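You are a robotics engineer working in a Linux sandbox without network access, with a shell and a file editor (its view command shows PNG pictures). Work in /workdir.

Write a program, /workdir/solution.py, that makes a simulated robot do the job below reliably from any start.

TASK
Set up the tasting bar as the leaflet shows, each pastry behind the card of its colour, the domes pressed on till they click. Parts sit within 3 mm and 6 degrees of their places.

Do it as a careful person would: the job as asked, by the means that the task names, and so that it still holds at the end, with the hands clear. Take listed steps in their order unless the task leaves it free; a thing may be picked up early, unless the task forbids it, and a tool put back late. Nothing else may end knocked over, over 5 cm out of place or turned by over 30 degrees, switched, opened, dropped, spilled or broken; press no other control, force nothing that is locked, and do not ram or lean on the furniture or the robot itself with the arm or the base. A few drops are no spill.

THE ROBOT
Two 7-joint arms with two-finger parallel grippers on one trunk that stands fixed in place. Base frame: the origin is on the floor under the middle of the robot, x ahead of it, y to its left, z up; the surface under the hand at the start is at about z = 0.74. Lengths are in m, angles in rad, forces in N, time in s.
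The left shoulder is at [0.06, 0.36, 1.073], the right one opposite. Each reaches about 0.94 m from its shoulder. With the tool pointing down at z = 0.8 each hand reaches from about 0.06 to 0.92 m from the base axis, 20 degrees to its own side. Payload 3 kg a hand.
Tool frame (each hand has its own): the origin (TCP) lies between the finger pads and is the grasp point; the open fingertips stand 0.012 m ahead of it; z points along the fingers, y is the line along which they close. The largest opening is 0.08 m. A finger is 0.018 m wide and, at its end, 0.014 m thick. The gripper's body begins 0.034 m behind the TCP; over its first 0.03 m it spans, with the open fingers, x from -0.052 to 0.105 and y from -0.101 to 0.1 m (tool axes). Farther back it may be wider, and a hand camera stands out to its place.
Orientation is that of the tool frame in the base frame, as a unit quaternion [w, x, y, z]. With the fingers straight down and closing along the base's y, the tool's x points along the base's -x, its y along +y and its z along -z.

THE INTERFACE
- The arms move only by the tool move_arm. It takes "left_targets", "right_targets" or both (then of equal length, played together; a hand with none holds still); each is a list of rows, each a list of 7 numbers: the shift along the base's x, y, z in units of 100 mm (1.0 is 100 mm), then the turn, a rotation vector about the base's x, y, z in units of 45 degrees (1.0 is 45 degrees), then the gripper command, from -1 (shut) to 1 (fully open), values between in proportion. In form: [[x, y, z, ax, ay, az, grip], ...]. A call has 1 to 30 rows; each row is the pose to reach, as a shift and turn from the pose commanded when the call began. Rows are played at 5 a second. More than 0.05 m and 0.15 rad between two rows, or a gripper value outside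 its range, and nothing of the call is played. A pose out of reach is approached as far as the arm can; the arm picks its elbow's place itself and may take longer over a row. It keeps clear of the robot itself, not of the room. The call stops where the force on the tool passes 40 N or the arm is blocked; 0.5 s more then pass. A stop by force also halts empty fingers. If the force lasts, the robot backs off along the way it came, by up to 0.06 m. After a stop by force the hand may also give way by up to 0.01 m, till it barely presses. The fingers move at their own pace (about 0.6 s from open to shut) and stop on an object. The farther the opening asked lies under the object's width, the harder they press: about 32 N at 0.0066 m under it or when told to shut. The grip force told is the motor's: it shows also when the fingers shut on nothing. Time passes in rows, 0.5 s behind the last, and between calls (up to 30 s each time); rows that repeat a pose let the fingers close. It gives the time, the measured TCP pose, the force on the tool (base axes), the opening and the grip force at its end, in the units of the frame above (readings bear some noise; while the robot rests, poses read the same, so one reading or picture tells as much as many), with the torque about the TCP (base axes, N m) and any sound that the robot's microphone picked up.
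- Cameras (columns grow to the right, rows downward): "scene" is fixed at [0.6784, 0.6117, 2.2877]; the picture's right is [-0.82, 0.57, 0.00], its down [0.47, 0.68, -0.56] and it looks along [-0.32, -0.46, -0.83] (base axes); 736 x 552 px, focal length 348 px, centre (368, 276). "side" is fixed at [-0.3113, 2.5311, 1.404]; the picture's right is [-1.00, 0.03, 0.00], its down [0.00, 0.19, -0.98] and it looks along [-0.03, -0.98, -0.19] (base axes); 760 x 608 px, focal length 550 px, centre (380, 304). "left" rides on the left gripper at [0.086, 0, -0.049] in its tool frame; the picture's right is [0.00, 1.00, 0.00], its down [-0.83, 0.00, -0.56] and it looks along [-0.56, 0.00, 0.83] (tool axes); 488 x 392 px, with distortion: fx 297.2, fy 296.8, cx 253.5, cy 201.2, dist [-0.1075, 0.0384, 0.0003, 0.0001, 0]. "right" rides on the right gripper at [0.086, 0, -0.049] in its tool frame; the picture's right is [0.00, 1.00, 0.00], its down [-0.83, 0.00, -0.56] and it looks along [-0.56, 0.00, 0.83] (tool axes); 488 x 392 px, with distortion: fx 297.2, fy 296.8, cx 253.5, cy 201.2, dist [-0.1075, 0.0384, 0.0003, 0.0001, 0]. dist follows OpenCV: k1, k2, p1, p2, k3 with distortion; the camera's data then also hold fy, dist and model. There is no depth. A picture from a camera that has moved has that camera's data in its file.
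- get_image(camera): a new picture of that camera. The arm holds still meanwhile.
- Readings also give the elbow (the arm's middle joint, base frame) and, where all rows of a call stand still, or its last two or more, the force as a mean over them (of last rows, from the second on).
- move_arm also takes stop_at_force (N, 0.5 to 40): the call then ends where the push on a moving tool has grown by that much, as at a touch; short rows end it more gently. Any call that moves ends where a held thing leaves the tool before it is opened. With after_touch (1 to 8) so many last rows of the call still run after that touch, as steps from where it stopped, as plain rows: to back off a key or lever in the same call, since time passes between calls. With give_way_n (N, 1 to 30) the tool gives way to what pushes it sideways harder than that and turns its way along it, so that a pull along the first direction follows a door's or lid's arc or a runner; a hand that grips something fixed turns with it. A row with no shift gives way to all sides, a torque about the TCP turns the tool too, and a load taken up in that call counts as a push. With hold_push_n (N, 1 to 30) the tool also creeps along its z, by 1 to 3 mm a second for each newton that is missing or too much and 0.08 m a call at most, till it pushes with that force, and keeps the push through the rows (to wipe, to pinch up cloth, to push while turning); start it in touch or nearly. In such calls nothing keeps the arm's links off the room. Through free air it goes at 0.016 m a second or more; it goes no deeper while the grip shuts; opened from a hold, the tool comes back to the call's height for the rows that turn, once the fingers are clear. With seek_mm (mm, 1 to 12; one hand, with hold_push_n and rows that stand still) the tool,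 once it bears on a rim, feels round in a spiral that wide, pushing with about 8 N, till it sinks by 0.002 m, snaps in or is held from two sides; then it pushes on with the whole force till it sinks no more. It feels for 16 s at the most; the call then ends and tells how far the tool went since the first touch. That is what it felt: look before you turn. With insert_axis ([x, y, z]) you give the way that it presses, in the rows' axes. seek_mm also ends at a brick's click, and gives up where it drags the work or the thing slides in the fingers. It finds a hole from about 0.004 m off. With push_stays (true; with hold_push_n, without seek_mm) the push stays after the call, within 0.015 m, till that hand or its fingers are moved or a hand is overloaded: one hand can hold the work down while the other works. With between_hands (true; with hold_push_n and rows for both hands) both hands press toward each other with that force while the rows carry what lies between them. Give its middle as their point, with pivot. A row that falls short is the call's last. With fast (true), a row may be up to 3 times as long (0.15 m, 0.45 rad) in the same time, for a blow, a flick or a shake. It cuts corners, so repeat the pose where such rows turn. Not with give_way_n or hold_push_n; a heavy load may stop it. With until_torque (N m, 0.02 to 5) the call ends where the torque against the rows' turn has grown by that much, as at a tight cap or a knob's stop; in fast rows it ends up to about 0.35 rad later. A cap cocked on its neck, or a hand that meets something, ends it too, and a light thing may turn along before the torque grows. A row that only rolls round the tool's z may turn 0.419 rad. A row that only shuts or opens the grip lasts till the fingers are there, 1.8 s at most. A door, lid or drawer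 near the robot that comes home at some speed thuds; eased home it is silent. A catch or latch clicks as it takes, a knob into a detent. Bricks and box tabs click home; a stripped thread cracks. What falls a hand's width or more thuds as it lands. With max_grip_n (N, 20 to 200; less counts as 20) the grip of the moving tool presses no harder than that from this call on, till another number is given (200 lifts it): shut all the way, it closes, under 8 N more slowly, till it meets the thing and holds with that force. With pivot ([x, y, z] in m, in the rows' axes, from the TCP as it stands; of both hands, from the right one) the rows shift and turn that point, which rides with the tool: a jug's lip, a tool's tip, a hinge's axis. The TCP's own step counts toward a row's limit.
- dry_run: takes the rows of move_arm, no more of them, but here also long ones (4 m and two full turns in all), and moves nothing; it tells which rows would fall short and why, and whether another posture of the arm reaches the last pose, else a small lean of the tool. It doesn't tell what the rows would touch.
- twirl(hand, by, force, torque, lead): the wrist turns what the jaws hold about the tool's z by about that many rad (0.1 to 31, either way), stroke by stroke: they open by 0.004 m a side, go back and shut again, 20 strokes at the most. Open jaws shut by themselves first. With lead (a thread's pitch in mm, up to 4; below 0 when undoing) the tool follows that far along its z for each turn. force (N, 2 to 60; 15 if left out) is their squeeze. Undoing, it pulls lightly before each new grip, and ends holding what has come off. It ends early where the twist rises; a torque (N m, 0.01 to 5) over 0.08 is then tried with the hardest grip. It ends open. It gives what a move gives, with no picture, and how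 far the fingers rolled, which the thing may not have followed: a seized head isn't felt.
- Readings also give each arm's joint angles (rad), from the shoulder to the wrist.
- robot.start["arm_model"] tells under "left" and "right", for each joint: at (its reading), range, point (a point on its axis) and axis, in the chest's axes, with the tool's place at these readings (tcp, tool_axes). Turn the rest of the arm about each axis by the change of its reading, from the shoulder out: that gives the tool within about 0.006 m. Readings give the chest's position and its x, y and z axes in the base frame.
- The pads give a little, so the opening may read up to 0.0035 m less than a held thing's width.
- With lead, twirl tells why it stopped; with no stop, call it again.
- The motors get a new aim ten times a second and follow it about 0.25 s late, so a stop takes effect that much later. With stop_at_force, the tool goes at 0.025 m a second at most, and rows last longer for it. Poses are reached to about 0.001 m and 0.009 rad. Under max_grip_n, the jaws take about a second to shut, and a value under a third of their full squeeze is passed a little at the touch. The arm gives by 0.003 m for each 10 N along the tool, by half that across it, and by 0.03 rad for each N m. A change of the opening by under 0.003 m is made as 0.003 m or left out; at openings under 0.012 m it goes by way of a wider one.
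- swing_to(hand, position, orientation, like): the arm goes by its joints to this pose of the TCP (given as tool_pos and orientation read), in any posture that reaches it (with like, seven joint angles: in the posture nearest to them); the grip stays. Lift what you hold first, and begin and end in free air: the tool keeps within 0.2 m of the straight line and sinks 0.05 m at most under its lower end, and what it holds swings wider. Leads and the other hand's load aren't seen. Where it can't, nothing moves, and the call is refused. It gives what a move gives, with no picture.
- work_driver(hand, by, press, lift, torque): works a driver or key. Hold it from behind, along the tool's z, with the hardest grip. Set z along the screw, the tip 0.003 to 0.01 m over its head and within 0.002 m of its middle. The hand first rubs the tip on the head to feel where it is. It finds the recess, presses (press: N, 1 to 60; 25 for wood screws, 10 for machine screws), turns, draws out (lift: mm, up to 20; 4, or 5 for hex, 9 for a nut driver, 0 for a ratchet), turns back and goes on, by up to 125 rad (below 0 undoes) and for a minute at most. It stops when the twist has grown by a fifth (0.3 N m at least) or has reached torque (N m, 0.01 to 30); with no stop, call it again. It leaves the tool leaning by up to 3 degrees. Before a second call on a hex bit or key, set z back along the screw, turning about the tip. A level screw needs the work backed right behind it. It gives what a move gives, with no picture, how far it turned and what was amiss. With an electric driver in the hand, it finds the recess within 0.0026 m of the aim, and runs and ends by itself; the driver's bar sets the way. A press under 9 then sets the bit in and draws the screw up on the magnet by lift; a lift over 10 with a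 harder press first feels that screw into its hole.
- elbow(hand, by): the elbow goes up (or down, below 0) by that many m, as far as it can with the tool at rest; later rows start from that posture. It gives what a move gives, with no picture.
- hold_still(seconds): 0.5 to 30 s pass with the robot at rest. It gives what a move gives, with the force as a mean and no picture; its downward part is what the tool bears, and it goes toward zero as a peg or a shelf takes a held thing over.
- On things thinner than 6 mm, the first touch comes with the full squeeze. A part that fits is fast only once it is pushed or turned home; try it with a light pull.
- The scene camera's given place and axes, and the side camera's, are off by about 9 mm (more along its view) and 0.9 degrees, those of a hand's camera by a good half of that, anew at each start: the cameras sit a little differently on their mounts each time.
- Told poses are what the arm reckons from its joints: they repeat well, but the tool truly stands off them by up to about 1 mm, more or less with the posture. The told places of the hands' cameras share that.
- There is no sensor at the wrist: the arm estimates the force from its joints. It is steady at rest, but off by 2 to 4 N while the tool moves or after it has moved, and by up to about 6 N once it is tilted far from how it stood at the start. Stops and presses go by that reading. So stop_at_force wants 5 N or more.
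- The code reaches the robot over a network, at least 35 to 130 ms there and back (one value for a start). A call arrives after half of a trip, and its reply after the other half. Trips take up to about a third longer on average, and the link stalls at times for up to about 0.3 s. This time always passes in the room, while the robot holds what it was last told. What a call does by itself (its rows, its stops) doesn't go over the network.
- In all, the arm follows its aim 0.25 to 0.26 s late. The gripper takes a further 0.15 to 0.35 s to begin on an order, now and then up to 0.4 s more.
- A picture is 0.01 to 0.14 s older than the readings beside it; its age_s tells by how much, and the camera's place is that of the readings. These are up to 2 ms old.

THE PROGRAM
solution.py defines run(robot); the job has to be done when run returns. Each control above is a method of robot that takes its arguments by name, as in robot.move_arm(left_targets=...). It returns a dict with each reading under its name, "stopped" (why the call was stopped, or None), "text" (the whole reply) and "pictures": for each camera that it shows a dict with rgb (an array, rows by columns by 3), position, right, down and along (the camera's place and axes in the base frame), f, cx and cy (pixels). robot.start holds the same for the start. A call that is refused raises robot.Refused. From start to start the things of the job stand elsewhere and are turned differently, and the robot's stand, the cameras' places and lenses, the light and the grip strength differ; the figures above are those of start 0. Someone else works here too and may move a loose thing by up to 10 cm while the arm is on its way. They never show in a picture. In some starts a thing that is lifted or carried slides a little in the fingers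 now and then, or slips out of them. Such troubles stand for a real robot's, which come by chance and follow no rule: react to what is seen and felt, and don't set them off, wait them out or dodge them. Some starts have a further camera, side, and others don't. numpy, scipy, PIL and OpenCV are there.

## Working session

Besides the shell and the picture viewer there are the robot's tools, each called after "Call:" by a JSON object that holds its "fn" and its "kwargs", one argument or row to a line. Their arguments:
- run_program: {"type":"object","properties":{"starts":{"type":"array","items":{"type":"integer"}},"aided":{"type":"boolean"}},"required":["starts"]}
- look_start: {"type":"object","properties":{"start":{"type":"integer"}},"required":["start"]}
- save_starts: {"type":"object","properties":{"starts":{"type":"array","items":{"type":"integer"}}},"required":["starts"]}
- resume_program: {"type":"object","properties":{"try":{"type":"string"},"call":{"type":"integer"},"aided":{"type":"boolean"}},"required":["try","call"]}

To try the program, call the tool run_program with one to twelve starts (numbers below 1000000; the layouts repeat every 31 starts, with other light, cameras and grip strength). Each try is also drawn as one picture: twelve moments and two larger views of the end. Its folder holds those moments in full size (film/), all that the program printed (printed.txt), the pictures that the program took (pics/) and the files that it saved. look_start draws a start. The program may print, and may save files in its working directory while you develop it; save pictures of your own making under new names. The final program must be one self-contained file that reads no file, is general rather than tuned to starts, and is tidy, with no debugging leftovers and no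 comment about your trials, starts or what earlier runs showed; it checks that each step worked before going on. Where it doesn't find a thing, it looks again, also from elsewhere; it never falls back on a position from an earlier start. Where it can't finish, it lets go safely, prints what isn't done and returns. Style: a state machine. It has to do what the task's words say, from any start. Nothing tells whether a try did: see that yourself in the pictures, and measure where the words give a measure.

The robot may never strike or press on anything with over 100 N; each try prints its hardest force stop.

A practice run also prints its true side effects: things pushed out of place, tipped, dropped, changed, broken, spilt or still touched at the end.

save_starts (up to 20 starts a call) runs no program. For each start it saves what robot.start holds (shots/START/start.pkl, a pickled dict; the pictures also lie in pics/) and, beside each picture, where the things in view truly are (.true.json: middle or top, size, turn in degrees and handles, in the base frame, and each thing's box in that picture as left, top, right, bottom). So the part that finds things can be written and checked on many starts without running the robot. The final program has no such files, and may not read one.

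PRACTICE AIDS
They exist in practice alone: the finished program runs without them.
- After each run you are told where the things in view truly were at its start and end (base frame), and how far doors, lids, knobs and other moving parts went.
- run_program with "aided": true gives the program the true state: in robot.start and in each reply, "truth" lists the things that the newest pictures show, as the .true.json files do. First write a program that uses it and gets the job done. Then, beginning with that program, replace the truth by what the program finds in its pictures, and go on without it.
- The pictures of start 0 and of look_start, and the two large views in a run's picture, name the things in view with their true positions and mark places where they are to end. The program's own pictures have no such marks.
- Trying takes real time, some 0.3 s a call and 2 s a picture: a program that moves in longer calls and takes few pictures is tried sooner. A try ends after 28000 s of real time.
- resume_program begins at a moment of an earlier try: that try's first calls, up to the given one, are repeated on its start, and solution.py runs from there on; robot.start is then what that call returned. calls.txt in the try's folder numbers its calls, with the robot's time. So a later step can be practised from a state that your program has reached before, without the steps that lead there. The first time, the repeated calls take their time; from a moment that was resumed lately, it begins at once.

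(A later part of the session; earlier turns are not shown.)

```bash
cd /workdir; cat dev/src/00_head.py dev/src/02_parts.py dev/src/25_looks.py
```

```text
"""Sets up the tasting bar: cups, pastries, domes, cards, toothpick pot, rods and sign, in the leaflet's order.

The hand cameras are calibrated on the finger pads and the board. Parts are spotted by colour and measured by
fitting their outlines; a planner picks the hand, the grip and a clear path; a state machine does and checks each step.
"""
import copy
import itertools
import math
from collections import Counter, namedtuple
from enum import Enum, auto

import cv2
import numpy as np
from scipy.optimize import least_squares
from scipy.spatial.transform import Rotation

DEG = math.pi / 180
UP = np.array([0.0, 0.0, 1.0])
TOOL_DOWN = np.diag([-1.0, 1.0, -1.0])


# ---------------------------------------------------------------- geometry (metres, radians)

def unit(v):
    v = np.asarray(v, float)
    return v / np.maximum(np.linalg.norm(v, axis=-1, keepdims=True), 1e-12)


def wrap(angle, period=2 * math.pi):
    return (angle + period / 2) % period - period / 2


def turn(rotation_vector):
    return cv2.Rodrigues(np.array(rotation_vector, float))[0]


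def corners(x, y, z):
    return np.array(list(itertools.product(x, y, z)), float)


class Frame:
    """A place and three axes. Calling it takes points from its own axes to those it is given in."""

    def __init__(self, origin, axes=np.eye(3)):
        self.origin, self.axes = np.array(origin, float), axes

    def __call__(self, points):
        return np.asarray(points, float) @ self.axes.T + self.origin

    def __matmul__(self, other):
        return Frame(self(other.origin), self.axes @ other.axes)

    def local(self, points):
        return (np.asarray(points, float) - self.origin) @ self.axes

    def inverse(self):
        return Frame(-self.origin @ self.axes, self.axes.T)

    def moved(self, change):
        """This frame after a shift and a turn (six numbers) in its own axes."""
        return self @ Frame(change[:3], turn(change[3:]))

    @property
    def yaw(self):
        return math.atan2(self.axes[1, 0], self.axes[0, 0])

    @property
    def tilt(self):
        return math.acos(np.clip(self.axes[2, 2], -1, 1))


def upright(place, yaw=0.0):
    return Frame(place, turn(yaw * UP))


def like(frame, other):
    """The frame, or the one turned half round its z, whichever points more like the other."""
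    return frame if frame.axes[:, 0] @ other.axes[:, 0] >= 0 else frame.moved((0, 0, 0, 0, 0, math.pi))


def apart(a, b):
    """The distance of two places as seen from above."""
    return math.hypot(a[0] - b[0], a[1] - b[1])


def pose_at(point, yaw, pitch=0.0, roll=0.0):
    """A tool pose. Yaw counts whole turns; pitch leans the tool about its closing axis, camera side up."""
    return np.array([point[0], point[1], point[2], yaw, pitch, roll], float)


def tool_axes(poses):
    return Rotation.from_euler('ZYX', np.asarray(poses)[..., 3:]).as_matrix() @ TOOL_DOWN


def tool_frame(pose):
    return Frame(pose[:3], tool_axes(pose))


def tool_pose(frame, near_yaw):
    yaw, pitch, roll = Rotation.from_matrix(frame.axes @ TOOL_DOWN).as_euler('ZYX')
    return pose_at(frame.origin, near_yaw + wrap(yaw - near_yaw), pitch, roll)


def raised(poses, by):
    return poses + np.array([0, 0, by, 0, 0, 0])


# ---------------------------------------------------------------- the table and the board

TABLE_Z = 0.74
WORK_X, WORK_Y = (0.22, 1.02), (-0.74, 0.78)

# The board's x runs from left to right as its front shows it, its y from the front to the back.
BOARD_HALF, BOARD_TOP = (0.2, 0.0725), 0.03
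WELL_X, WELL_Y = (-0.145, -0.067, 0.011, 0.089), -0.0005
SLOT_Y = -0.0525
POT_WELL_X = 0.165
HOLE_X, HOLE_Y = (-0.1, 0.1), 0.0545
FLAVOURS = ('green', 'yellow', 'purple', 'brown')       # from left to right, as the leaflet shows them


class Solid:
    """An upright box with rounded corners in its frame; without half widths it is a cylinder."""

    def __init__(self, frame, half, radius, low, high):
        self.frame, self.half, self.radius, self.low, self.high = frame, half, radius, low, high
        angle = np.arange(12) * math.pi / 6
        ring = radius * np.c_[np.cos(angle), np.sin(angle), 0 * angle]
        box = corners({-half[0], half[0]}, {-half[1], half[1]}, (low, high))
        self.hull = frame((box[:, None] + ring).reshape(-1, 3))
        self.bounds = self.hull.min(axis=0), self.hull.max(axis=0)

    def distance(self, points):
        p = self.frame.local(points)
        x, y = np.abs(p[..., 0]) - self.half[0], np.abs(p[..., 1]) - self.half[1]
        side = np.hypot(np.maximum(x, 0), np.maximum(y, 0)) + np.minimum(np.maximum(x, y), 0) - self.radius
        end = np.maximum(self.low - p[..., 2], p[..., 2] - self.high)
        return np.hypot(np.maximum(side, 0), np.maximum(end, 0)) + np.minimum(np.maximum(side, end), 0)


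# ---------------------------------------------------------------- the loose parts
# Tints are (log red/green, log green/blue, log lightness) against the table top.

PASTRY_TINTS = {'green': (-0.35, 0.35, -0.29), 'yellow': (0.05, 0.51, 0.0),
                'purple': (0.18, -0.58, -0.24), 'brown': (0.18, 0.07, -0.68)}
GLAZE_TINT = (0.22, 0.34, -0.27)
OFF_TEAL, OFF_CLEAR = np.array([1.0, -0.6, -0.4]), np.array([2.4, 1.6, -4.0])
OFF_CARD = {'green': (1, -0.8, 0), 'yellow': (-0.3, -0.3, 1), 'purple': (0, 1, -0.8), 'brown': LIGHTER}
FLAVOUR_TESTS = {
    'green': lambda view: (view.red < -0.17) & (view.yellow > 0.15),
    'yellow': lambda view: (view.yellow > 0.42) & (np.abs(view.red - 0.04) < 0.12),
    'purple': lambda view: (view.yellow < -0.22) & (view.red > 0.0),
    'brown': lambda view: (view.red > 0.08) & (np.abs(view.yellow - 0.06) < 0.1) & (view.light < -0.45)}


def tint_colour(tint):
    log = np.array([tint[0], 0.0, -tint[1]])
    return np.exp(log - log.mean() + tint[2])


def is_white(view):
    return (view.red < -0.035) & (view.yellow < -0.03) & (view.red > -0.2) & (view.light > -0.6)


def is_teal(view):
    return (view.red < -0.25) & (view.yellow < 0.08)


def is_black(view):
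    return (view.light < -0.68) & (view.red < 0.07) | (view.light < -0.95) & (view.red < 0.15)


def is_brass(view):
    return (view.yellow > 0.25) & (view.red > -0.08) & (view.red < 0.15) & (view.light < -0.15)


def is_glaze(view):
    return (view.red > 0.13) & (view.yellow > 0.2) & (view.yellow < 0.5)


def is_dark_spot(view):
    return (view.light < cv2.blur(view.light, (31, 31)) - 0.15) & (view.red > 0.0) & (np.abs(view.yellow - 0.12) < 0.18)


def is_lying_brown(view):
    return (view.red - view.yellow > 0.07) & (view.red > 0.1) & (view.yellow > -0.08) & (view.light < -0.4)


def is_lying_black(view):
    return (view.light < -0.45) & (view.red < -0.07) & (view.yellow < -0.08)


def closed(mask, size=13):
    """The mask without specks, and with gaps like those of lettering filled."""
    mask = cv2.morphologyEx(mask.astype(np.uint8), cv2.MORPH_OPEN, np.ones((2, 2)))
    return cv2.morphologyEx(mask, cv2.MORPH_CLOSE, cv2.getStructuringElement(cv2.MORPH_ELLIPSE, (size, size))) > 0


def is_busy(view):
    return np.abs(view.light - cv2.blur(view.light, (13, 13))) > 0.1


def is_darker(view):
    return view.light < cv2.blur(view.light, (13, 13)) - 0.04


def is_wood(view):
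    return (view.red > -0.05) & (view.yellow > -0.06) & (view.light > -1.0)


# A grip: the opening to come with, the width that is held, the height of the fingertips over the part's lowest
# point, the tool's yaw to the part, the grasp point's shift from the middle along the tool's x, a cost, and the
# pitches of the tool that may be used, in degrees.
PITCHES = (0, 10, -10, 20, -20, 28, 35, 42, 48, -42, -48)
Grip = namedtuple('Grip', 'opening width tips yaw shift cost pitches', defaults=(0.0, 0.0, 0.0, PITCHES))

# A rest is a way to stand or lie on a level: the turn away from upright, and the grips that take the part from there.
Rest = namedtuple('Rest', 'turn grips')
UPRIGHT, TOP_AHEAD, FACE_UP, UPSIDE_DOWN = (0, 0, 0), (0, math.pi / 2, 0), (math.pi / 2, 0, 0), (0, math.pi, 0)
SKIM = 0.0012           # fingertips just over the level


def lying_grips(width, tips, places):
    """Grips across a round part that lies; the places are measured from its hub toward its top, the best first."""
    return [Grip(width + room, width, tips, yaw, -place * math.cos(yaw), 2.0 * rank + cost)
            for rank, place in enumerate(places) for yaw in (0.0, math.pi) for room, cost in ((0.02, 0.0), (0.01, 3.0))]


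# A mark tells a part's top from its bottom: points that pass a colour test, and the way they face, if only one.
Mark = namedtuple('Mark', 'test points normal', defaults=[(0, 0, 0)])


class Part:
    """A loose part of the bar. Its frame stands in the middle of its underside."""
    name = ''
    half, radius, height = (0.0, 0.0), 0.0, 0.0
    stands_at = 0.0         # its underside over the table where it is laid out
    seated_at = 0.0         # its underside over the table in its place on the board
    sunk = 0.0              # how deep it sits in that place
    drop = 0.0              # how far over that place it has to be let go
    yaw_step = 0.0          # of the search; 0 for round parts
    rests = ()              # upright first; each of the others is a step farther from it
    hub = 0.5               # the share of its height at which the middle of its colour lies
    spins = ()              # turns about the vertical that have to be tried, as its colour doesn't show them
    marks = ()
    probes = ()             # shifts along its x at which other edges may be taken for its ends
    leans = ()              # turns about its x at which it may be propped up and look as if it lay flat
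    play = 0.0              # how far off its place it may seem when it is in
    grip_force = 200.0
    is_soft = False         # a soft part is held between fingers that only just touch it
    stands_free = True      # it stays upright when it is set down on a level
    flip_cost = 0.0         # of setting it down with its back to the front

    def __init__(self, flavour=None):
        self.flavour = flavour
        self.frame = None   # None while it isn't known where it is
        self.seat = None    # its place on the board, once it is there
        self.offset = None  # from the middle of that place, as last seen
        self.is_askew = False   # it has to be stood up on the table before it can be gripped well

    def __str__(self):
        return f'{self.flavour} {self.name}' if self.flavour else self.name

    def solids(self, frame):
        return [Solid(frame, self.half, self.radius, 0.0, self.height)]

    def middle(self, frame):
        return frame((0, 0, self.height / 2))

    def lowest(self, frame):
        return min(solid.bounds[0][2] for solid in self.solids(frame))

    def extent(self, rest):
        """Half its size along the level's axes when it rests like this."""
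        return np.abs(turn(rest.turn)) @ (*np.add(self.half, self.radius), self.height / 2)

    def resting(self, rest):
        """Its frame when it rests like this with its hub over the origin."""
        frame = Frame((0, 0, 0), turn(rest.turn)) @ Frame(-self.hub * self.height * UP)
        return Frame(-self.lowest(frame) * UP) @ frame

    def rests_near(self, frame):
        """The rest that is most like this frame, and those that are not much less so."""
        def upward(axes):
            x, y, z = axes[2]
            return np.array([abs(x), abs(y), z] if self.yaw_step else [math.hypot(x, y), z])

        likeness = np.array([upward(turn(rest.turn)) @ upward(frame.axes) for rest in self.rests])
        return [self.rests[i] for i in np.argsort(-likeness) if likeness[i] > likeness.max() - 0.6]

    def like(self, frame, other):
        """Of the frames in which the part looks the same as in this one, the one turned most like the other."""
        if self.yaw_step:
            return like(frame, other)
        x, y, _ = other.axes[:, 0] @ frame.axes
        return frame.moved((0, 0, 0, 0, 0, math.atan2(y, x)))

    def turned_over(self, frame):
        return frame.moved((0, 0, self.height, 0, math.pi, 0))

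    def has_colour(self, view):
        return self.patches()[0].test(view)

    def resting_patches(self, rest):
        x, y, z = self.extent(rest)
        radius = self.radius * (rest.turn != TOP_AHEAD)
        return self.patches() if rest.turn == UPRIGHT else [Patch(self.has_colour, z, (x - radius, y - radius), radius, 0.01)]

    def patches(self):
        """What shows of it from above when it stands upright."""
        raise NotImplementedError

    def outline(self, eye):
        raise NotImplementedError

    def held_outline(self, eye):
        return self.outline(eye)

    def lying_outline(self, eye):
        return self.outline(eye)

    def sunk_outline(self, eye):
        """What shows of the outline where the part sits in a well, a slot or a holder."""
        outline = self.outline(eye)
        return outline[outline[:, 2] > self.sunk]


class Cup(Part):
    name, radius, height, seated_at, sunk = 'cup', 0.026, 0.02, 0.022, 0.008
    rests, grip_force = [Rest(UPRIGHT, [Grip(0.068, 0.051, 0.011)])], 20.0
    BODY = revolved([(0.0238, 0), (0.0258, 0.003), (0.0258, 0.02)])

    def patches(self):
        return [Patch(is_white, 0.02, (0, 0), 0.026, 0.01)]

    def outline(self, eye):
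        return self.rim_outline(eye) if unit(eye)[2] > 0.93 else silhouette(self.BODY, eye, 80, OFF_WHITE)

    @staticmethod
    def rim_outline(eye):
        """The edges of the rim, but not where they stand against the cup's own wall."""
        outer, inner = (edge_ring((0, 0, 0.0202), radius, 48, side * OFF_WHITE) for radius, side in ((0.0258, 1), (0.023, -1)))
        return np.vstack([outer[facing(outer, eye) < 0.2], inner[facing(inner, eye) > -0.2]])


class Pastry(Part):
    name, radius, height, stands_at, seated_at, sunk = 'pastry', 0.0195, 0.0244, 0.004, 0.0275, 0.0145
    drop, play, grip_force, is_soft = 0.0055, 0.003, 20.0, True
    rests = [Rest(UPRIGHT, [Grip(0.056, 0.0366, 0.011), Grip(0.046, 0.0366, 0.011, cost=1.0)]),
             Rest(TOP_AHEAD, lying_grips(0.0366, 0.004, (0.008, 0.0))
                  + [Grip(0.052, 0.0366, 0.011 + 0.0025 * k, yaw, 0.0, 4.0 * k, [0]) for k in range(3) for yaw in (0.0, math.pi)]),
             Rest(UPSIDE_DOWN, [Grip(0.054, 0.0366, 0.003)])]
    marks = [Mark(is_glaze, revolved([(0.005, height)], 8), UP)]
    CENTRING = Rest(UPRIGHT, [Grip(0.052, 0.0382, 0.0165)])     # over the rim of its cup
    BODY = revolved([(0.0165, 0), (0.0191, 0.0042), (0.0191, 0.0202), (0.0143, 0.0244)])

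    def patches(self):
        dough = FLAVOUR_TESTS[self.flavour]
        return [Patch(is_glaze, 0.024, (0, 0), 0.008, 0.008),
                Patch(lambda view: dough(view) | is_glaze(view), 0.022, (0, 0), 0.019, 0.008),
                Patch(lambda view: ~dough(view), 0.024, (0, 0), 0.009, 0.008)]

    def has_colour(self, view):
        dough = FLAVOUR_TESTS[self.flavour](view)
        return dough | is_glaze(view) & (cv2.blur(1.0 * dough, (35, 35)) > 0.3)

    def outline(self, eye, stretch=(1.0, 1.0, 1.0)):
        dough = tint_colour(PASTRY_TINTS[self.flavour])
        glaze = edge_ring((0, 0, self.height), 0.009, 50, unit(dough - tint_colour(GLAZE_TINT)))
        glaze[:, :3] *= stretch
        body = silhouette(self.BODY * stretch, eye, 50, unit(dough.mean() - dough))
        return np.vstack([glaze, body]) if unit(eye - self.height * UP)[2] > 0.2 else body

    def held_outline(self, eye):
        return self.outline(eye, (1.0, 0.94, 1.03))


class Dome(Part):
    name, radius, height, seated_at, sunk = 'dome', 0.0295, 0.04, 0.038, 0.005
    hub, spins = 0.85, np.arange(20, 360, 20) * DEG
    # Tipped over, it lies on its knob and shoulder. It is taken by its skirt and set on its rim, from where it drops upright.
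    rests = [Rest(UPRIGHT, [Grip(0.04, 0.0145, 0.029)]), Rest((0, 42 * DEG, 0), []),
             Rest((0, 133 * DEG, 0), [Grip(0.076, 0.056, 0.021, math.pi, -0.0175, pitches=(-35, -38))] + lying_grips(0.056, 0.021, [-0.022]))]
    SHELL = revolved([(0.029, 0), (0.029, 0.005), (0.0255, 0.018), (0.019, 0.025)])
    KNOB = revolved([(0.0074, 0.03), (0.0074, 0.039), (0.0065, 0.04)])
    STEM = revolved([(0.005, 0.0254)])

    def solids(self, frame):
        return [Solid(frame, self.half, self.radius, 0.0, 0.025), Solid(frame, self.half, 0.0075, 0.025, self.height)]

    @property
    def grip_force(self):
        return 20.0 if self.is_askew else Part.grip_force

    def lowest(self, frame):
        return frame(np.vstack([self.SHELL, self.KNOB]))[:, 2].min()

    def patches(self):
        return self.resting_patches(self.rests[0])

    def resting_patches(self, rest):
        return [Patch(is_teal, self.resting(rest)(0.035 * UP)[2], (0, 0), 0.008, 0.008)]

    def outline(self, eye):
        knob = silhouette(self.KNOB, eye, 60, OFF_TEAL)
        return knob[(knob[:, 2] > 0.0301) | (knob[:, 3:5] @ unit(eye[:2]) < 0.3 * np.linalg.norm(knob[:, 3:5], axis=1))]

    def held_outline(self, eye):
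        outline = silhouette(np.vstack([self.KNOB, self.STEM]), eye, 200, OFF_TEAL)
        return outline[(outline[:, 2] > 0.039) | (outline[:, 2] < 0.0255)]

    def lying_outline(self, eye):
        shell = silhouette(self.SHELL, eye, 60, OFF_CLEAR)
        shell[:, 6:9] *= 3
        return np.vstack([silhouette(np.vstack([self.KNOB, self.STEM]), eye, 80, OFF_TEAL), shell])


class Card(Part):
    name, half, height, stands_at, seated_at, sunk = 'card', (0.025, 0.0015), 0.036, 0.0105, 0.018, 0.012
    yaw_step, play, grip_force, stands_free = 10 * DEG, 0.003, 20.0, False
    rests = [Rest(UPRIGHT, [Grip(0.064, 0.05, 0.0155, 90 * DEG)]),
             Rest(FACE_UP, [Grip(0.062, 0.05, SKIM, -90 * DEG, -0.014, pitches=(56, 63, 70))]
                  + [Grip(width + 0.01, width, SKIM, (yaw + flip) * DEG, side * reach, 1.0 + 4 * abs(side), PITCHES[:5 if side else None])
                     for width, reach, yaw in ((0.05, 0.019, 90), (0.036, 0.025, 0)) for flip in (0, 180) for side in (0, 0.6, -0.6, 1, -1)])]
    marks = [Mark(is_busy, corners(np.linspace(-0.012, 0.012, 12), [0], (0.024, 0.026, 0.028)))]
    leans = (-45 * DEG, 45 * DEG)
    SHEET = corners((-0.025, 0.025), (-0.0015, 0.0015), (0, 0.036))
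    LETTERING = (0.0191, 0.0306)

    @property
    def flip_cost(self):
        return 0.0 if self.is_askew else 20.0

    def patches(self):
        test = is_dark_spot if self.flavour == 'brown' else FLAVOUR_TESTS[self.flavour]
        return [Patch(test, 0.032, (0.023, 0), 0.003, 0.012)]

    def has_colour(self, view):
        return closed((is_lying_brown if self.flavour == 'brown' else FLAVOUR_TESTS[self.flavour])(view), 25)

    def outline(self, eye):
        """Its edges, but not beside the lettering, which would be taken for them; and the foot and top of the lettering."""
        edges = silhouette(self.SHEET, eye, 120, np.array(OFF_CARD[self.flavour]))
        edges = edges[np.abs(edges[:, 2] - np.mean(self.LETTERING)) > 0.0075]
        x, off_letters = (0.01, LIGHTER) if self.flavour == 'yellow' else (0.017, -LIGHTER)
        y = math.copysign(self.half[1], eye[1])
        lines = [edge_line((-x, y, z), (x, y, z), side * UP, 25, off_letters, 3.0) for side, z in zip((-1, 1), self.LETTERING)]
        return np.vstack([edges] + lines * bool(abs(unit(eye - self.height * UP)[1]) > 0.25))


class Pot(Part):
    name, radius, height, seated_at, sunk = 'toothpick pot', 0.017, 0.066, 0.016, 0.014
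    rests = [Rest(UPRIGHT, [Grip(0.056, 0.033, 0.031)]),
             Rest(TOP_AHEAD, lying_grips(0.033, SKIM, (0.005, -0.012))),
             Rest(UPSIDE_DOWN, [Grip(0.056, 0.033, 0.025)])]
    marks = [Mark(lambda view: is_brass(view) & ~is_busy(view), revolved([(0.008, 0.006)], 8)),
             Mark(is_busy, revolved([(0.004, 0.053), (0.008, 0.056)], 12), UP)]
    BODY = revolved([(0.0153, 0), (0.0168, 0.002), (0.0168, 0.046)])

    def solids(self, frame):
        return [Solid(frame, self.half, self.radius, low, high) for low, high in ((0.046, self.height), (0.0, 0.046))]

    def patches(self):
        return [Patch(is_brass, z, (0, 0), 0.016, 0.01) for z in (0.018, 0.034)]

    def has_colour(self, view):
        return closed((view.yellow - view.red > 0.13) & (view.red > -0.1))

    def outline(self, eye, redder=0.0):
        return silhouette(self.BODY, eye, 80, np.array([redder, -1.0 - redder, 1.0]))

    def held_outline(self, eye):
        outline = self.outline(eye, 0.6)
        return outline[outline[:, 2] < 0.0455]

    def sunk_outline(self, eye):
        outline = self.outline(eye, 1.2)
        return outline[outline[:, 2] > self.sunk]


class Rod(Part):
    name, radius, height, stands_at, seated_at, sunk = 'rod', 0.008, 0.131, 0.008, 0.014, 0.016
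    rests = [Rest(UPRIGHT, [Grip(0.04, 0.015, 0.093)]), Rest(TOP_AHEAD, lying_grips(0.015, SKIM, (0.035, 0.046, 0.02, 0.0, -0.025)))]
    SHAFT = revolved([(0.0077, 0.017), (0.0077, 0.1185)])
    FOOT = revolved([(0.0037, 0), (0.0047, 0.001), (0.0047, 0.017)])

    def solids(self, frame):
        return [Solid(frame, self.half, 0.0047, 0.0, self.height), Solid(frame, self.half, self.radius, 0.017, 0.119)]

    def patches(self):
        return [Patch(is_black, z, (0, 0), 0.007, 0.008) for z in (0.03, 0.065, 0.1)]

    def has_colour(self, view):
        return is_lying_black(view)

    def outline(self, eye):
        return silhouette(self.SHAFT, eye, 120, LIGHTER)

    def lying_outline(self, eye):
        pin = silhouette(self.FOOT, eye, 40, LIGHTER)
        return np.vstack([self.outline(eye), pin[pin[:, 2] < 0.012]])

    def held_outline(self, eye):
        shaft, pin = silhouette(self.SHAFT, eye, 240, LIGHTER), silhouette(self.FOOT, eye, 50, LIGHTER)
        return np.vstack([shaft[(shaft[:, 2] < 0.03) & (np.abs(shaft[:, 5]) < 0.4)], pin[pin[:, 2] < 0.01]])


class Sign(Part):
    name, half, height, seated_at, sunk, yaw_step = 'sign', (0.12, 0.009), 0.045, 0.13, 0.015, 4 * DEG
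    play = 0.002
    rests = [Rest(UPRIGHT, [Grip(opening, 0.018, tips, shift=shift, cost=cost + 20 * shift)
                            for opening, tips, cost in ((0.04, 0.025, 0.0), (0.028, 0.029, 2.0), (0.026, 0.033, 9.0))
                            for shift in (0.046, 0.055, 0.064, 0.073)]),
             Rest(TOP_AHEAD, [Grip(0.04, 0.018, 0.208, math.pi, -0.006)]),
             Rest(FACE_UP, [Grip(0.064, 0.045, SKIM, yaw, shift, cost) for yaw in (0, math.pi)
                            for shift, cost in ((-0.095, 0.0), (0.0, 3.0))]),
             Rest(UPSIDE_DOWN, [Grip(0.04, 0.018, 0.018, yaw, -0.102) for yaw in (0, math.pi)])]
    marks = [Mark(is_darker, corners((0.0115, 0.0125), [-0.009], np.linspace(0.016, 0.03, 8)), (0, -1, 0))]    # between its two words
    probes = (-0.006, -0.004, -0.002, 0.002, 0.004, 0.006)
    BLOCK = corners((-0.12, 0.12), (-0.009, 0.009), (0, 0.045))

    def patches(self):
        return [Patch(is_teal, 0.04, (0.12, 0.009), 0, 0.015)]

    def has_colour(self, view):
        return closed(is_teal(view), 25)

    def outline(self, eye):
        brinks = [edge_line((x, -0.007, self.height), (x, 0.007, self.height), unit((x, 0, 0)), 12, OFF_TEAL)
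                  for x in (-0.12, 0.12) if eye[0] / x > 1 and eye[2] > 2 * self.height]
        return np.vstack([silhouette(self.BLOCK, eye, 240, OFF_TEAL), *brinks])

    def lying_outline(self, eye):
        face = self.BLOCK[self.BLOCK[:, 1] * eye[1] > 0]
        return silhouette(face, eye, 240, OFF_TEAL) if abs(unit(eye)[1]) > 0.5 else self.outline(eye)

    def sunk_outline(self, eye):
        return self.outline(eye)


class Seat:
    """A place on the board, and the places that have to be filled before it."""
    cost = 0.0

    def __init__(self, kind, x, y, flavour=None, needs=()):
        self.kind, self.flavour, self.needs = kind, flavour, needs
        self.frame = upright((x, y, kind.seated_at))
        self.depth = kind.sunk - kind.drop      # how far the part is brought in before it is let go

    def __str__(self):
        return str(self.kind(self.flavour))

    def takes(self, part):
        return isinstance(part, self.kind) and part.flavour == self.flavour

    def release_frame(self, board):
        return board @ self.frame @ Frame(self.kind.drop * UP)


class Spot:
    """A place off the board where a part can be set down for a while."""

    def __init__(self, frame, depth=0.0, cost=0.0):
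        self.frame, self.depth, self.cost = frame, depth, cost

    def release_frame(self, board):
        return self.frame


def list_seats():
    """The places in the order of the leaflet's steps."""
    cups = [Seat(Cup, x, WELL_Y) for x in WELL_X]
    pastries = [Seat(Pastry, x, WELL_Y, flavour, [cup]) for x, flavour, cup in zip(WELL_X, FLAVOURS, cups)]
    domes = [Seat(Dome, x, WELL_Y, needs=[pastry]) for x, pastry in zip(WELL_X, pastries)]
    cards = [Seat(Card, x, SLOT_Y, flavour) for x, flavour in zip(WELL_X, FLAVOURS)]
    rods = [Seat(Rod, x, HOLE_Y) for x in HOLE_X]
    return cups + pastries + domes + cards + [Seat(Pot, POT_WELL_X, WELL_Y)] + rods + [Seat(Sign, 0.0, HOLE_Y, needs=rods)]
```

```bash
cd /workdir; cat dev/src/30_scene.py
```

```text
# ---------------------------------------------------------------- where everything is

Holder = namedtuple('Holder', 'kind row_length half height')
HOLDERS = (Holder(Pastry, 0.18, (0.135, 0.036), 0.009), Holder(Card, 0.24, (0.165, 0.016), 0.023), Holder(Rod, 0.07, (0.057, 0.018), 0.025))
HOLDER_TOP = 0.0235     # of the rack and the stand
LEAST_MERIT, SURE_SHARE = 0.3, 0.7
SEAT_TOLERANCE = 0.004
LEDGES = corners((-0.186, 0.186), (-0.046, 0.046), [BOARD_TOP])
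LEVEL = 5 * DEG         # a part that leans more than this is not standing


class Scene:
    """What is known about the things on the table."""

    def __init__(self):
        self.board = self.leaflet = None
        self.holders = {}
        self.seats = list_seats()
        self.parts = ([Sign(), Pot()] + [Cup() for _ in WELL_X] + [Pastry(flavour) for flavour in FLAVOURS]
                      + [Dome() for _ in WELL_X] + [Rod() for _ in HOLE_X] + [Card(flavour) for flavour in FLAVOURS])
        self.area = None        # the polygon round the parts as they were laid out, which is surely on the table
        self.mistaken = []      # (part, its middle) where the hand did not find it

    # ---- the board

    def move_board(self, frame):
        self.board = frame
        for part in self.parts:
            if part.seat:
                self.put(part, part.seat, part.offset)

    def put(self, part, seat, offset):
        part.seat, part.frame, part.offset = seat, self.board @ seat.frame, offset

    def is_filled(self, seat):
        return any(part.seat is seat for part in self.parts)

    def is_covered(self, seat):
        return any(seat in part.seat.needs for part in self.parts if part.seat)

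    def below(self, part):
        """The seats that such a part is put on top of."""
        return {seat for own in self.seats if own.takes(part) for need in own.needs for seat in (need, *need.needs)}

    def open_seats(self):
        return [seat for seat in self.seats if not self.is_filled(seat) and all(map(self.is_filled, seat.needs))]

    def on_board(self, place):
        return bool(np.all(np.abs(self.board.local(place)[:2]) < BOARD_HALF))

    def measure_board(self, view, board, seat, load):
        """Fits the board to one view, most exactly at this seat; the load's solids hide a part of it."""
        view = view.without([*load, *self.part_solids()])
        return fit_body([view], board_outline, board, (0.002, 0.002, 0, 0, 0, 0.004), about=board @ seat.frame)

    def centre_on_cup(self, view, board, seat):
        """The board shifted so that this seat lies in the middle of its cup, which has some play in its well."""
        nominal = upright(board((*seat.frame.origin[:2], Cup.seated_at)))
        fit = fit_body([view], Cup.rim_outline, nominal, (0.001, 0.001, 0, 0, 0, 0), (6, 3, 2))
        shift = fit.frame.origin - nominal.origin
        return Frame(shift) @ board if fit.share > 0.45 and fit.count > 18 and np.linalg.norm(shift) < 0.0025 else board

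    def find_in_seat(self, view, board, part, seat):
        """The fit of a part in its seat, and how far it is off the middle; for a pastry, off the middle of its cup."""
        fit = self.measure(part, [view], board @ seat.frame)
        if isinstance(part, Pastry):
            board = self.centre_on_cup(view, board, seat)
        return fit, fit.frame.origin - board(seat.frame.origin)

    def find_board_again(self, views):
        views = [view.without(self.part_solids()) for view in views]
        guesses = [self.board] + [like(found, self.board) for found in [spot_board(views)] if found]
        fits = [fit_body(views, board_outline, guess, (0.01, 0.01, 0, 0, 0, 0.05), (6, 3, 2)) for guess in guesses]
        self.move_board(max(fits, key=lambda fit: fit.count).frame)

    # ---- what is in the way

    def furniture(self):
        """The board, the leaflet with its stand, and the tray, rack and stand that the parts are laid out in."""
        solids = [Solid(self.board, BOARD_HALF, 0.0, 0.0, BOARD_TOP), *self.holders.values()] if self.board else []
        if self.leaflet:
            sheet = self.leaflet.moved((0, 0, 0.004, -LEAFLET_LEAN, 0, 0)).moved((0, 0.05, 0, 0, 0, 0))
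            solids.append(Solid(sheet, (LEAFLET_HALF, 0.05), 0.002, 0.0, LEAFLET_LENGTH))
        return solids

    def part_solids(self, but=None):
        return [solid for part in self.parts if part.frame and part is not but for solid in part.solids(part.frame)]

    def solids(self, but=None):
        return self.furniture() + self.part_solids(but)

    def lacking(self, parts):
        """The scene as it would be without these parts."""
        scene = copy.copy(self)
        scene.parts = [part for part in self.parts if part not in parts]
        return scene

    def note_holders(self):
        """Infers each holder from the ends of the row of parts that stand in it."""
        for holder in HOLDERS:
            places = [part.frame.origin for part in self.parts if isinstance(part, holder.kind) and part.frame
                      and not part.is_askew and abs(part.frame.origin[2] - TABLE_Z - part.stands_at) < 0.001]
            for a, b in itertools.combinations(places, 2):
                if abs(apart(a, b) - holder.row_length) < 0.008 and holder not in self.holders:
                    frame = upright((*(a + b)[:2] / 2, TABLE_Z), math.atan2(b[1] - a[1], b[0] - a[0]))
                    self.holders[holder] = Solid(frame, holder.half, 0.0, 0.0, holder.height)

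    def nearness(self, place):
        """1 within the parts' area, and less the farther out of it this place is."""
        inside = 0.0 if self.area is None else cv2.pointPolygonTest(self.area, (place[0], place[1]), True)
        return math.exp(-(min(0.0, inside) / 0.25) ** 2)

    def fallback_spots(self, part):
        """Where the part can be put back: where it is now, or elsewhere on the table."""
        home = [Spot(part.frame, part.sunk * is_sunk(part.frame))]
        others = self.free_spots(part, part.rests_near(part.frame)[0], 3)[:6]
        return others + home if part.is_askew or self.on_board(part.frame.origin) else home + others

    def free_spots(self, part, rest, count=8):
        """Spots for this rest on the table, within the parts' area, as far from all else as can be.

        A small part may also go on a corner of the board, where a leaning hand has room below it.
        """
        grid = np.array([p for p in corners(np.arange(*WORK_X, 0.02), np.arange(*WORK_Y, 0.02), [TABLE_Z])
                         if self.nearness(p) == 1 and apart(p, (0, 0)) < 0.75])
        size, others = max(part.extent(rest)[:2]), self.part_solids(but=part)
        room = np.min([solid.distance(grid + 0.008 * UP) for solid in self.furniture() + others], axis=0) - size
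        places = []
        while len(places) < count and room.max() > 0.035:
            best = grid[np.argmax(room)]
            places.append((Frame(best), 100 * max(0.0, 0.13 - room.max())))
            room[np.linalg.norm(grid - best, axis=1) < 0.07] = 0.0
        places += [(self.board @ Frame(ledge), 8.0) for ledge in LEDGES
                   if size < 0.026 and all(solid.distance(self.board(ledge + 0.01 * UP)) > size for solid in others)]
        yaws = np.arange(4) * 90 * DEG if rest.turn in (TOP_AHEAD, FACE_UP) else np.arange(4 if part.yaw_step else 1) * 45 * DEG
        return [Spot(place @ upright((0, 0, 0), yaw) @ part.resting(rest), cost=cost) for place, cost in places for yaw in yaws]

    def ways_out(self, part):
        """Straight ways, each a row of shifts, on which the part can slide over the table till it is clear of all else."""
        shell, solids, ways = load_balls(part, part.frame), self.solids(but=part), []
        for angle in self.board.yaw + np.arange(0, 360, 15) * DEG:
            way = np.outer(np.arange(0, 0.3, 0.01), (math.cos(angle), math.sin(angle), 0))
            gaps = np.min([solid.distance(shell[:, :3] + way[:, None]) - shell[:, 3] for solid in solids], axis=(0, 2))
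            end = np.argmax(gaps > 0.07)
            if end and gaps[:end].min() > min(0.0, gaps[0]) - 0.002 and self.nearness(part.frame.origin + way[end]) > 0.8:
                ways.append(way[:end + 1])
        return ways

    # ---- finding parts

    def clear_of(self, view, part, frame):
        """The view without the other things that stand between the camera and a part at this frame."""
        points = np.unique(np.vstack([solid.hull for solid in part.solids(frame)]), axis=0)
        rays = points[:, None] + unit(view.place - points)[:, None] * np.arange(0, 0.12, 0.006)[:, None]
        low, high = rays.min(axis=(0, 1)), rays.max(axis=(0, 1))
        others = self.lacking([other for other in self.parts if isinstance(other, Dome) or other.seat in self.below(part)])
        gaps = {solid: solid.distance(rays) for solid in others.solids(but=part)
                if np.all(solid.bounds[0] < high) and np.all(solid.bounds[1] > low)}
        return view.without([solid for solid, gap in gaps.items() if np.any(gap[gap[:, 0] > 0.002] < 0)])

    def measure(self, part, views, frame, reaches=(8, 4, 2), may_turn=True, rise=0.0, lean=0.0):
        """Fits a part near this frame to the nearest views that show it, with this slack in height and lean."""
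        line = frame(corners(np.array([0, -0.7, 0.7]) * part.half[0], [0], [0.6 * part.height]))
        near = sorted((view for view in views if view.inside(view.project(line)).any()),
                      key=lambda view: np.linalg.norm(view.place - line[0]))
        near = [self.clear_of(view, part, frame) for view in near[:4]]
        if not near:
            return Fit(frame, 0.0, 0, 0)
        slack = (0.01, 0.01, rise, lean, lean, may_turn * (10 * DEG if frame.tilt > 45 * DEG else part.yaw_step))
        shape = part.sunk_outline if is_sunk(frame) else part.lying_outline if frame.tilt > 45 * DEG else part.outline
        fit = fit_body(near, shape, frame, slack, reaches, Frame(part.middle(frame)))
        starts = [fit.frame @ Frame((shift, 0, 0)) for shift in part.probes if fit.share > LEAST_MERIT]
        return max([fit] + [fit_body(near, shape, start, slack, (3, 2), Frame(part.middle(start))) for start in starts],
                   key=lambda fit: fit.count)

    def could_stand(self, part, frame):
        """Whether the part could be at this frame: not inside the board, and clear of the other known things."""
        if self.on_board(part.middle(frame)) and part.middle(frame)[2] < TABLE_Z + BOARD_TOP:
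            return False
        if is_sunk(frame) and self.furniture()[0].distance(frame.origin) < 0 and not any(
                apart(self.board(seat.frame.origin), frame.origin) < 0.012 for seat in self.seats):
            return False
        others = self.lacking([other for other in self.parts if other.seat in self.below(part)]).part_solids(but=part)
        if self.leaflet:
            others.append(Solid(self.leaflet.moved((0, 0.2, 0, 0, 0, 0)), (LEAFLET_HALF, 0.2), 0.0, 0.0, 1.0))
        return all(solid.distance(part.middle(frame)) > min(0.6 * part.radius + 0.002, 0.4 * part.height) for solid in others)

    def has_floor(self, place):
        """Whether the table, the board or a holder could bear something at this place and height."""
        return (self.on_board(place) == (place[2] > TABLE_Z + 0.012)
                or any(solid.distance(place) < 0.002 for solid in self.holders.values()))

    def touches_others(self, part, frame):
        shell = load_balls(part, frame)
        return any(np.min(solid.distance(shell[:, :3]) - shell[:, 3]) < 0.002 for solid in self.solids(but=part))

    def is_borne(self, part, frame):
        """Whether a part at this frame reaches down to the table or touches something else."""
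        height = part.lowest(frame) - TABLE_Z
        return -0.006 < height and (height < 0.005 or self.touches_others(part, frame))

    def candidates(self, part, views, level, window=None):
        """Where such parts may stand on this level: (merit, frame), best first."""
        spotted = [(score, frame) for score, frame in spot(views, part.patches(), level, window, 0.002, part.yaw_step, 0.15, 24)
                   if self.could_stand(part, frame) and (window or self.has_floor(frame.origin))]
        found = []
        for score, frame in spotted[:8]:
            fit = self.measure(part, views, frame)
            if fit.count > 12:
                trust = 1.0 if window else self.trust(part, views, frame)
                found.append((fit.share * math.sqrt(score) * trust, like(fit.frame, FACING_ROBOT)))
        return sorted(found, key=lambda entry: -entry[0])

    def measure_fallen(self, part, views, frame):
        """Fits a part that rests about at this frame, either way up; flat, unless it fits clearly better leaning on something."""
        def doubt(found):
            is_flat, depth = abs(part.lowest(found) - part.lowest(frame)) < 1e-5, TABLE_Z - 0.001 - part.lowest(found)
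            return 0.0 if is_flat else (0.08 if self.touches_others(part, found) else 0.2) + 40 * max(0.0, depth)

        def best_fit(start):
            middle = Frame(part.height / 2 * UP)
            props = [Frame(0.01 * UP) @ start @ middle.moved((0, 0, 0, lean, 0, 0)) @ middle.inverse() for lean in part.leans]
            hub = Frame(start(part.hub * part.height * UP))
            spun = [upright(hub.origin, spin) @ hub.inverse() @ start for spin in part.spins if start.tilt > 90 * DEG]
            fits = [self.measure(part, views, guess, (12, 6, 3, 2)) for guess in [start] + spun]
            fits += [self.measure(part, views, guess, (16, 12, 8, 4, 2), True, 0.01, 15 * DEG) for guess in [start] + props]
            return max((fit._replace(share=fit.share - doubt(fit.frame)) for fit in fits), key=lambda fit: fit.share)

        ways_up = [best_fit(frame)]
        if len(part.rests) > 1 and ways_up[0].share > LEAST_MERIT:
            ways_up.append(best_fit(part.turned_over(ways_up[0].frame)))
        return max(ways_up, key=lambda fit: fit.share + sum(mark_evidence(views, mark, fit.frame) for mark in part.marks))

    def fallen_candidates(self, part, views):
        """Where such parts may lie or lean: (merit, frame)."""
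        def bare(level):
            return [view.without(solid for solid in others if solid.bounds[1][2] > level + 0.013) for view in views]

        found, others = [], self.part_solids()
        for rest, level in itertools.product([rest for rest in part.rests if rest.grips], TABLE_Z + np.array([0, 0.02, BOARD_TOP, 0.052])):
            yaw_step = part.yaw_step or (rest.turn == TOP_AHEAD) * 6 * DEG
            spotted = spot(bare(level), part.resting_patches(rest), level, None, 0.003, yaw_step, 0.2, 40)
            for _, place in sorted(spotted, key=lambda entry: -entry[0] * self.nearness(entry[1].origin))[:5]:
                frame, share, *_ = self.measure_fallen(part, views, place @ part.resting(rest))
                if share > 0.35 and self.is_borne(part, frame) and self.could_stand(part, frame):
                    fill = colour_fill([self.clear_of(view, part, frame) for view in bare(part.lowest(frame) + 0.003)], part, frame)
                    found.append((share * min(1.0, share / SURE_SHARE) * fill * self.trust(part, views, frame), frame))
        return found

    def trust(self, part, views, frame):
        """From 0 to 1: how little speaks against a part at this frame, far from where it was known to be."""
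        place = part.middle(frame)
        doubts = sum(math.exp(-np.sum((old - place) ** 2) / 0.012 ** 2) for other, old in self.mistaken if str(other) == str(part))
        return (self.nearness(place) * on_table(views, upright((*place[:2], TABLE_Z)))
                * min(1.0, 1 + sum(mark_evidence(views, mark, frame) for mark in part.marks)) * 0.9 ** (doubts ** 2))

    def is_hidden(self, part, view):
        """Whether this view can't tell where the part is: it is too flat, or too little of a fallen part shows in it."""
        ends = view.project(part.frame(corners((-part.half[0], part.half[0]), [0], [part.height / 2])))
        return view.frame.axes[2, 2] > -0.3 or part.is_askew and (
            not view.inside(ends).any() or self.measure(part, [view], part.frame, (2,)).seen < 40)

    def find_near(self, part, views, frame, reach):
        """The frame of the part if it stands within reach of this frame and on its level, else None."""
        fit = self.measure(part, views, frame)
        is_there = fit.count > 25 and apart(fit.frame.origin, frame.origin) < 0.005
        if is_there and fit.share > SURE_SHARE:
            return fit.frame
        if frame.tilt > LEVEL:
            fit = self.measure(part, views, frame, (20, 12, 6, 3, 2))
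            return fit.frame if fit.share > 0.35 and fit.count > 20 and apart(fit.frame.origin, frame.origin) < reach else None
        found = self.candidates(part, views, frame.origin[2], (frame.origin, reach + part.radius + max(part.half) + 0.02))
        found = [(merit / (1 + apart(at.origin, frame.origin) / 0.05), at) for merit, at in found + [(is_there * fit.share ** 2, fit.frame)]
                 if merit > LEAST_MERIT and apart(at.origin, frame.origin) < reach]
        return like(max(found, key=lambda entry: entry[0])[1], frame) if found else None

    def find_again(self, part, view):
        """The frame of a known part as far as this view tells it; None if the part has gone."""
        return part.frame if self.is_hidden(part, view) else self.find_near(part, [view], part.frame, 0.015)

    def review(self, views):
        """Measures the known parts again and forgets those that are not there any more."""
        for part in self.parts:
            if part.seat and not self.is_covered(part.seat):
                fit = self.measure(part, views, part.frame, (4, 2))
                if seat_evidence(views, part, fit) < 0.25 or apart(fit.frame.origin, part.frame.origin) > 2 * SEAT_TOLERANCE:
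                    part.seat = part.frame = None
            elif part.frame and not part.seat:
                part.frame = self.find_near(part, views, part.frame, 0.015)

    def find_missing(self, views, everywhere, least_merit=LEAST_MERIT):
        """Looks for every part whose place isn't known: where such parts are laid out, or on every level."""
        for _, group in itertools.groupby([part for part in self.parts if not part.frame], key=str):
            group = list(group)
            first = group[0]
            heights = {first.stands_at: 1.0}
            if everywhere:
                levels = [0.0, HOLDER_TOP, BOARD_TOP, first.seated_at + first.sunk] + [first.seated_at] * (first.name != 'dome')
                heights = dict.fromkeys(levels, 0.9) | heights
            found = [(merit * weight, frame) for height, weight in heights.items()
                     for merit, frame in self.candidates(first, views, TABLE_Z + height)]
            if everywhere:
                found += [(0.8 * merit, frame) for merit, frame in self.fallen_candidates(first, views)]
            for merit, frame in sorted(found, key=lambda entry: -entry[0]):
                if group and merit > least_merit and self.could_stand(group[0], frame):
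                    self.note_found(group.pop(0), frame)
        self.note_holders()
        if self.area is None:
            places = [self.board.origin] + [part.frame.origin for part in self.parts if part.frame]
            self.area = cv2.convexHull(np.array([place[:2] for place in places], np.float32))

    def note_found(self, part, frame):
        part.frame = frame = upright(frame.origin, frame.yaw) if frame.tilt < LEVEL else frame
        part.is_askew = frame.tilt > LEVEL or is_sunk(frame) and self.on_board(frame.origin)
        for seat in self.open_seats():
            offset = frame.origin - self.board(seat.frame.origin)
            is_down = frame.tilt < LEVEL and abs(offset[2]) < 0.35 * part.sunk
            if seat.takes(part) and is_down and apart(offset, (0, 0)) < SEAT_TOLERANCE + part.play:
                self.put(part, seat, offset)


FACING_ROBOT = upright((0, 0, 0), -90 * DEG)


def is_sunk(frame):
    """Whether a part at this frame stands in a holder or in the board rather than on a level."""
    height = frame.origin[2] - TABLE_Z
    return frame.tilt < LEVEL and height > 0.006 and abs(height - BOARD_TOP) > 0.001


def colour_shares(views, part, frame):
    """The share of a part at this frame that shows its colour, in each of the nearest views that have enough of it."""
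    hull = part.solids(frame)[-1].hull
    if is_sunk(frame):
        hull = np.maximum(hull, (-math.inf, -math.inf, frame.origin[2] + part.sunk))
    points, shares = np.vstack([hull.mean(axis=0) + scale * (hull - hull.mean(axis=0)) for scale in (0.3, 0.6, 0.8)]), []
    for view in sorted(views, key=lambda view: np.linalg.norm(view.place - frame.origin)):
        pixels = view.project(points)
        seen = view.sees(pixels)
        if seen.mean() > 0.4 and len(shares) < 5:
            shares.append(sample(part.has_colour(view).astype(np.float32), pixels[seen]).mean())
    return shares


def colour_fill(views, part, frame):
    """From 0 to 1: how well the part's colour fills this frame; 0 if it is seen only once."""
    shares = colour_shares(views, part, frame)
    return float(np.clip(2 * np.mean(shares) - 0.8, 0, 1)) if len(shares) > 1 else 0.0


def seat_evidence(views, part, fit):
    """From 0 to 1: how surely a part is in its seat. A card's outline also fits the empty slot, so its colour counts too."""
    return math.sqrt(fit.share * np.mean(colour_shares(views, part, fit.frame) or [0.0])) if isinstance(part, Card) else fit.share


def mark_evidence(views, mark, frame):
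    """How clearly the views show the mark of a part at this frame; below zero if they show that it isn't there."""
    votes, weights = 0.0, 1e-9
    for view in views if mark else ():
        front = frame.moved((0, 0, 0, 0, 0, math.pi * (frame.local(view.place)[1] > 0)))
        eye, pixels = front.local(view.place), view.project(front(mark.points))
        if view.sees(pixels).all() and (not np.any(mark.normal) or unit(eye) @ mark.normal > 0.25):
            votes += (sample(mark.test(view).astype(np.float32), pixels).mean() - 0.35) / (eye @ eye)
            weights += 1 / (eye @ eye)
    return votes / weights


def on_table(views, frame):
    """From 0 to 1: how surely this place is seen from several sides with wood, not the floor, round it."""
    ring = frame(edge_ring((0, 0, 0), 0.06, 24, LIGHTER)[:, :3])
    votes = [sample(is_wood(view).astype(np.float32), pixels)[view.sees(pixels)]
             for view in views for pixels in [view.project(ring)]]
    sides = sum(len(vote) > 12 for vote in votes)
    return min(1.0, np.concatenate(votes).mean() / 0.65) * (1.0 if sides > 1 else 0.8) if sides else 0.0


def measure_held(view, part, held, least_share):
    """Fits a part in the fingers; it may have slid up or down since it was last seen at `held`.

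    A flat part may also lean or be turned a little; that is believed if more than the least share fits.
    """
    def fit(down):
        slack = (0.0003 if down else 0.0007, 0.0003, 0.0015 if down else 0.0, 0, DEG + 0.2 * part.yaw_step, 0.1 * part.yaw_step)
        return fit_body([view], part.held_outline, Frame(-down * UP) @ before, slack, (4, 2) if down else (7, 4, 2), about=level)

    before, level = view.tool @ held, upright(view.tool.origin, tool_pose(view.tool, 0.0)[3])
    stayed = fit(0.0)
    slid = max((fit(0.003 * steps) for steps in (-2, -1, 1, 2, 3, 4, 5, 6, 7, 8)), key=lambda fit: fit.share)
    if slid.share > max(0.6, stayed.share + 0.2) and slid.count > 20:
        return slid._replace(frame=Frame((slid.frame.origin - before.origin) * UP) @ before)
    return stayed if part.yaw_step and stayed.share > least_share else stayed._replace(frame=before)
```

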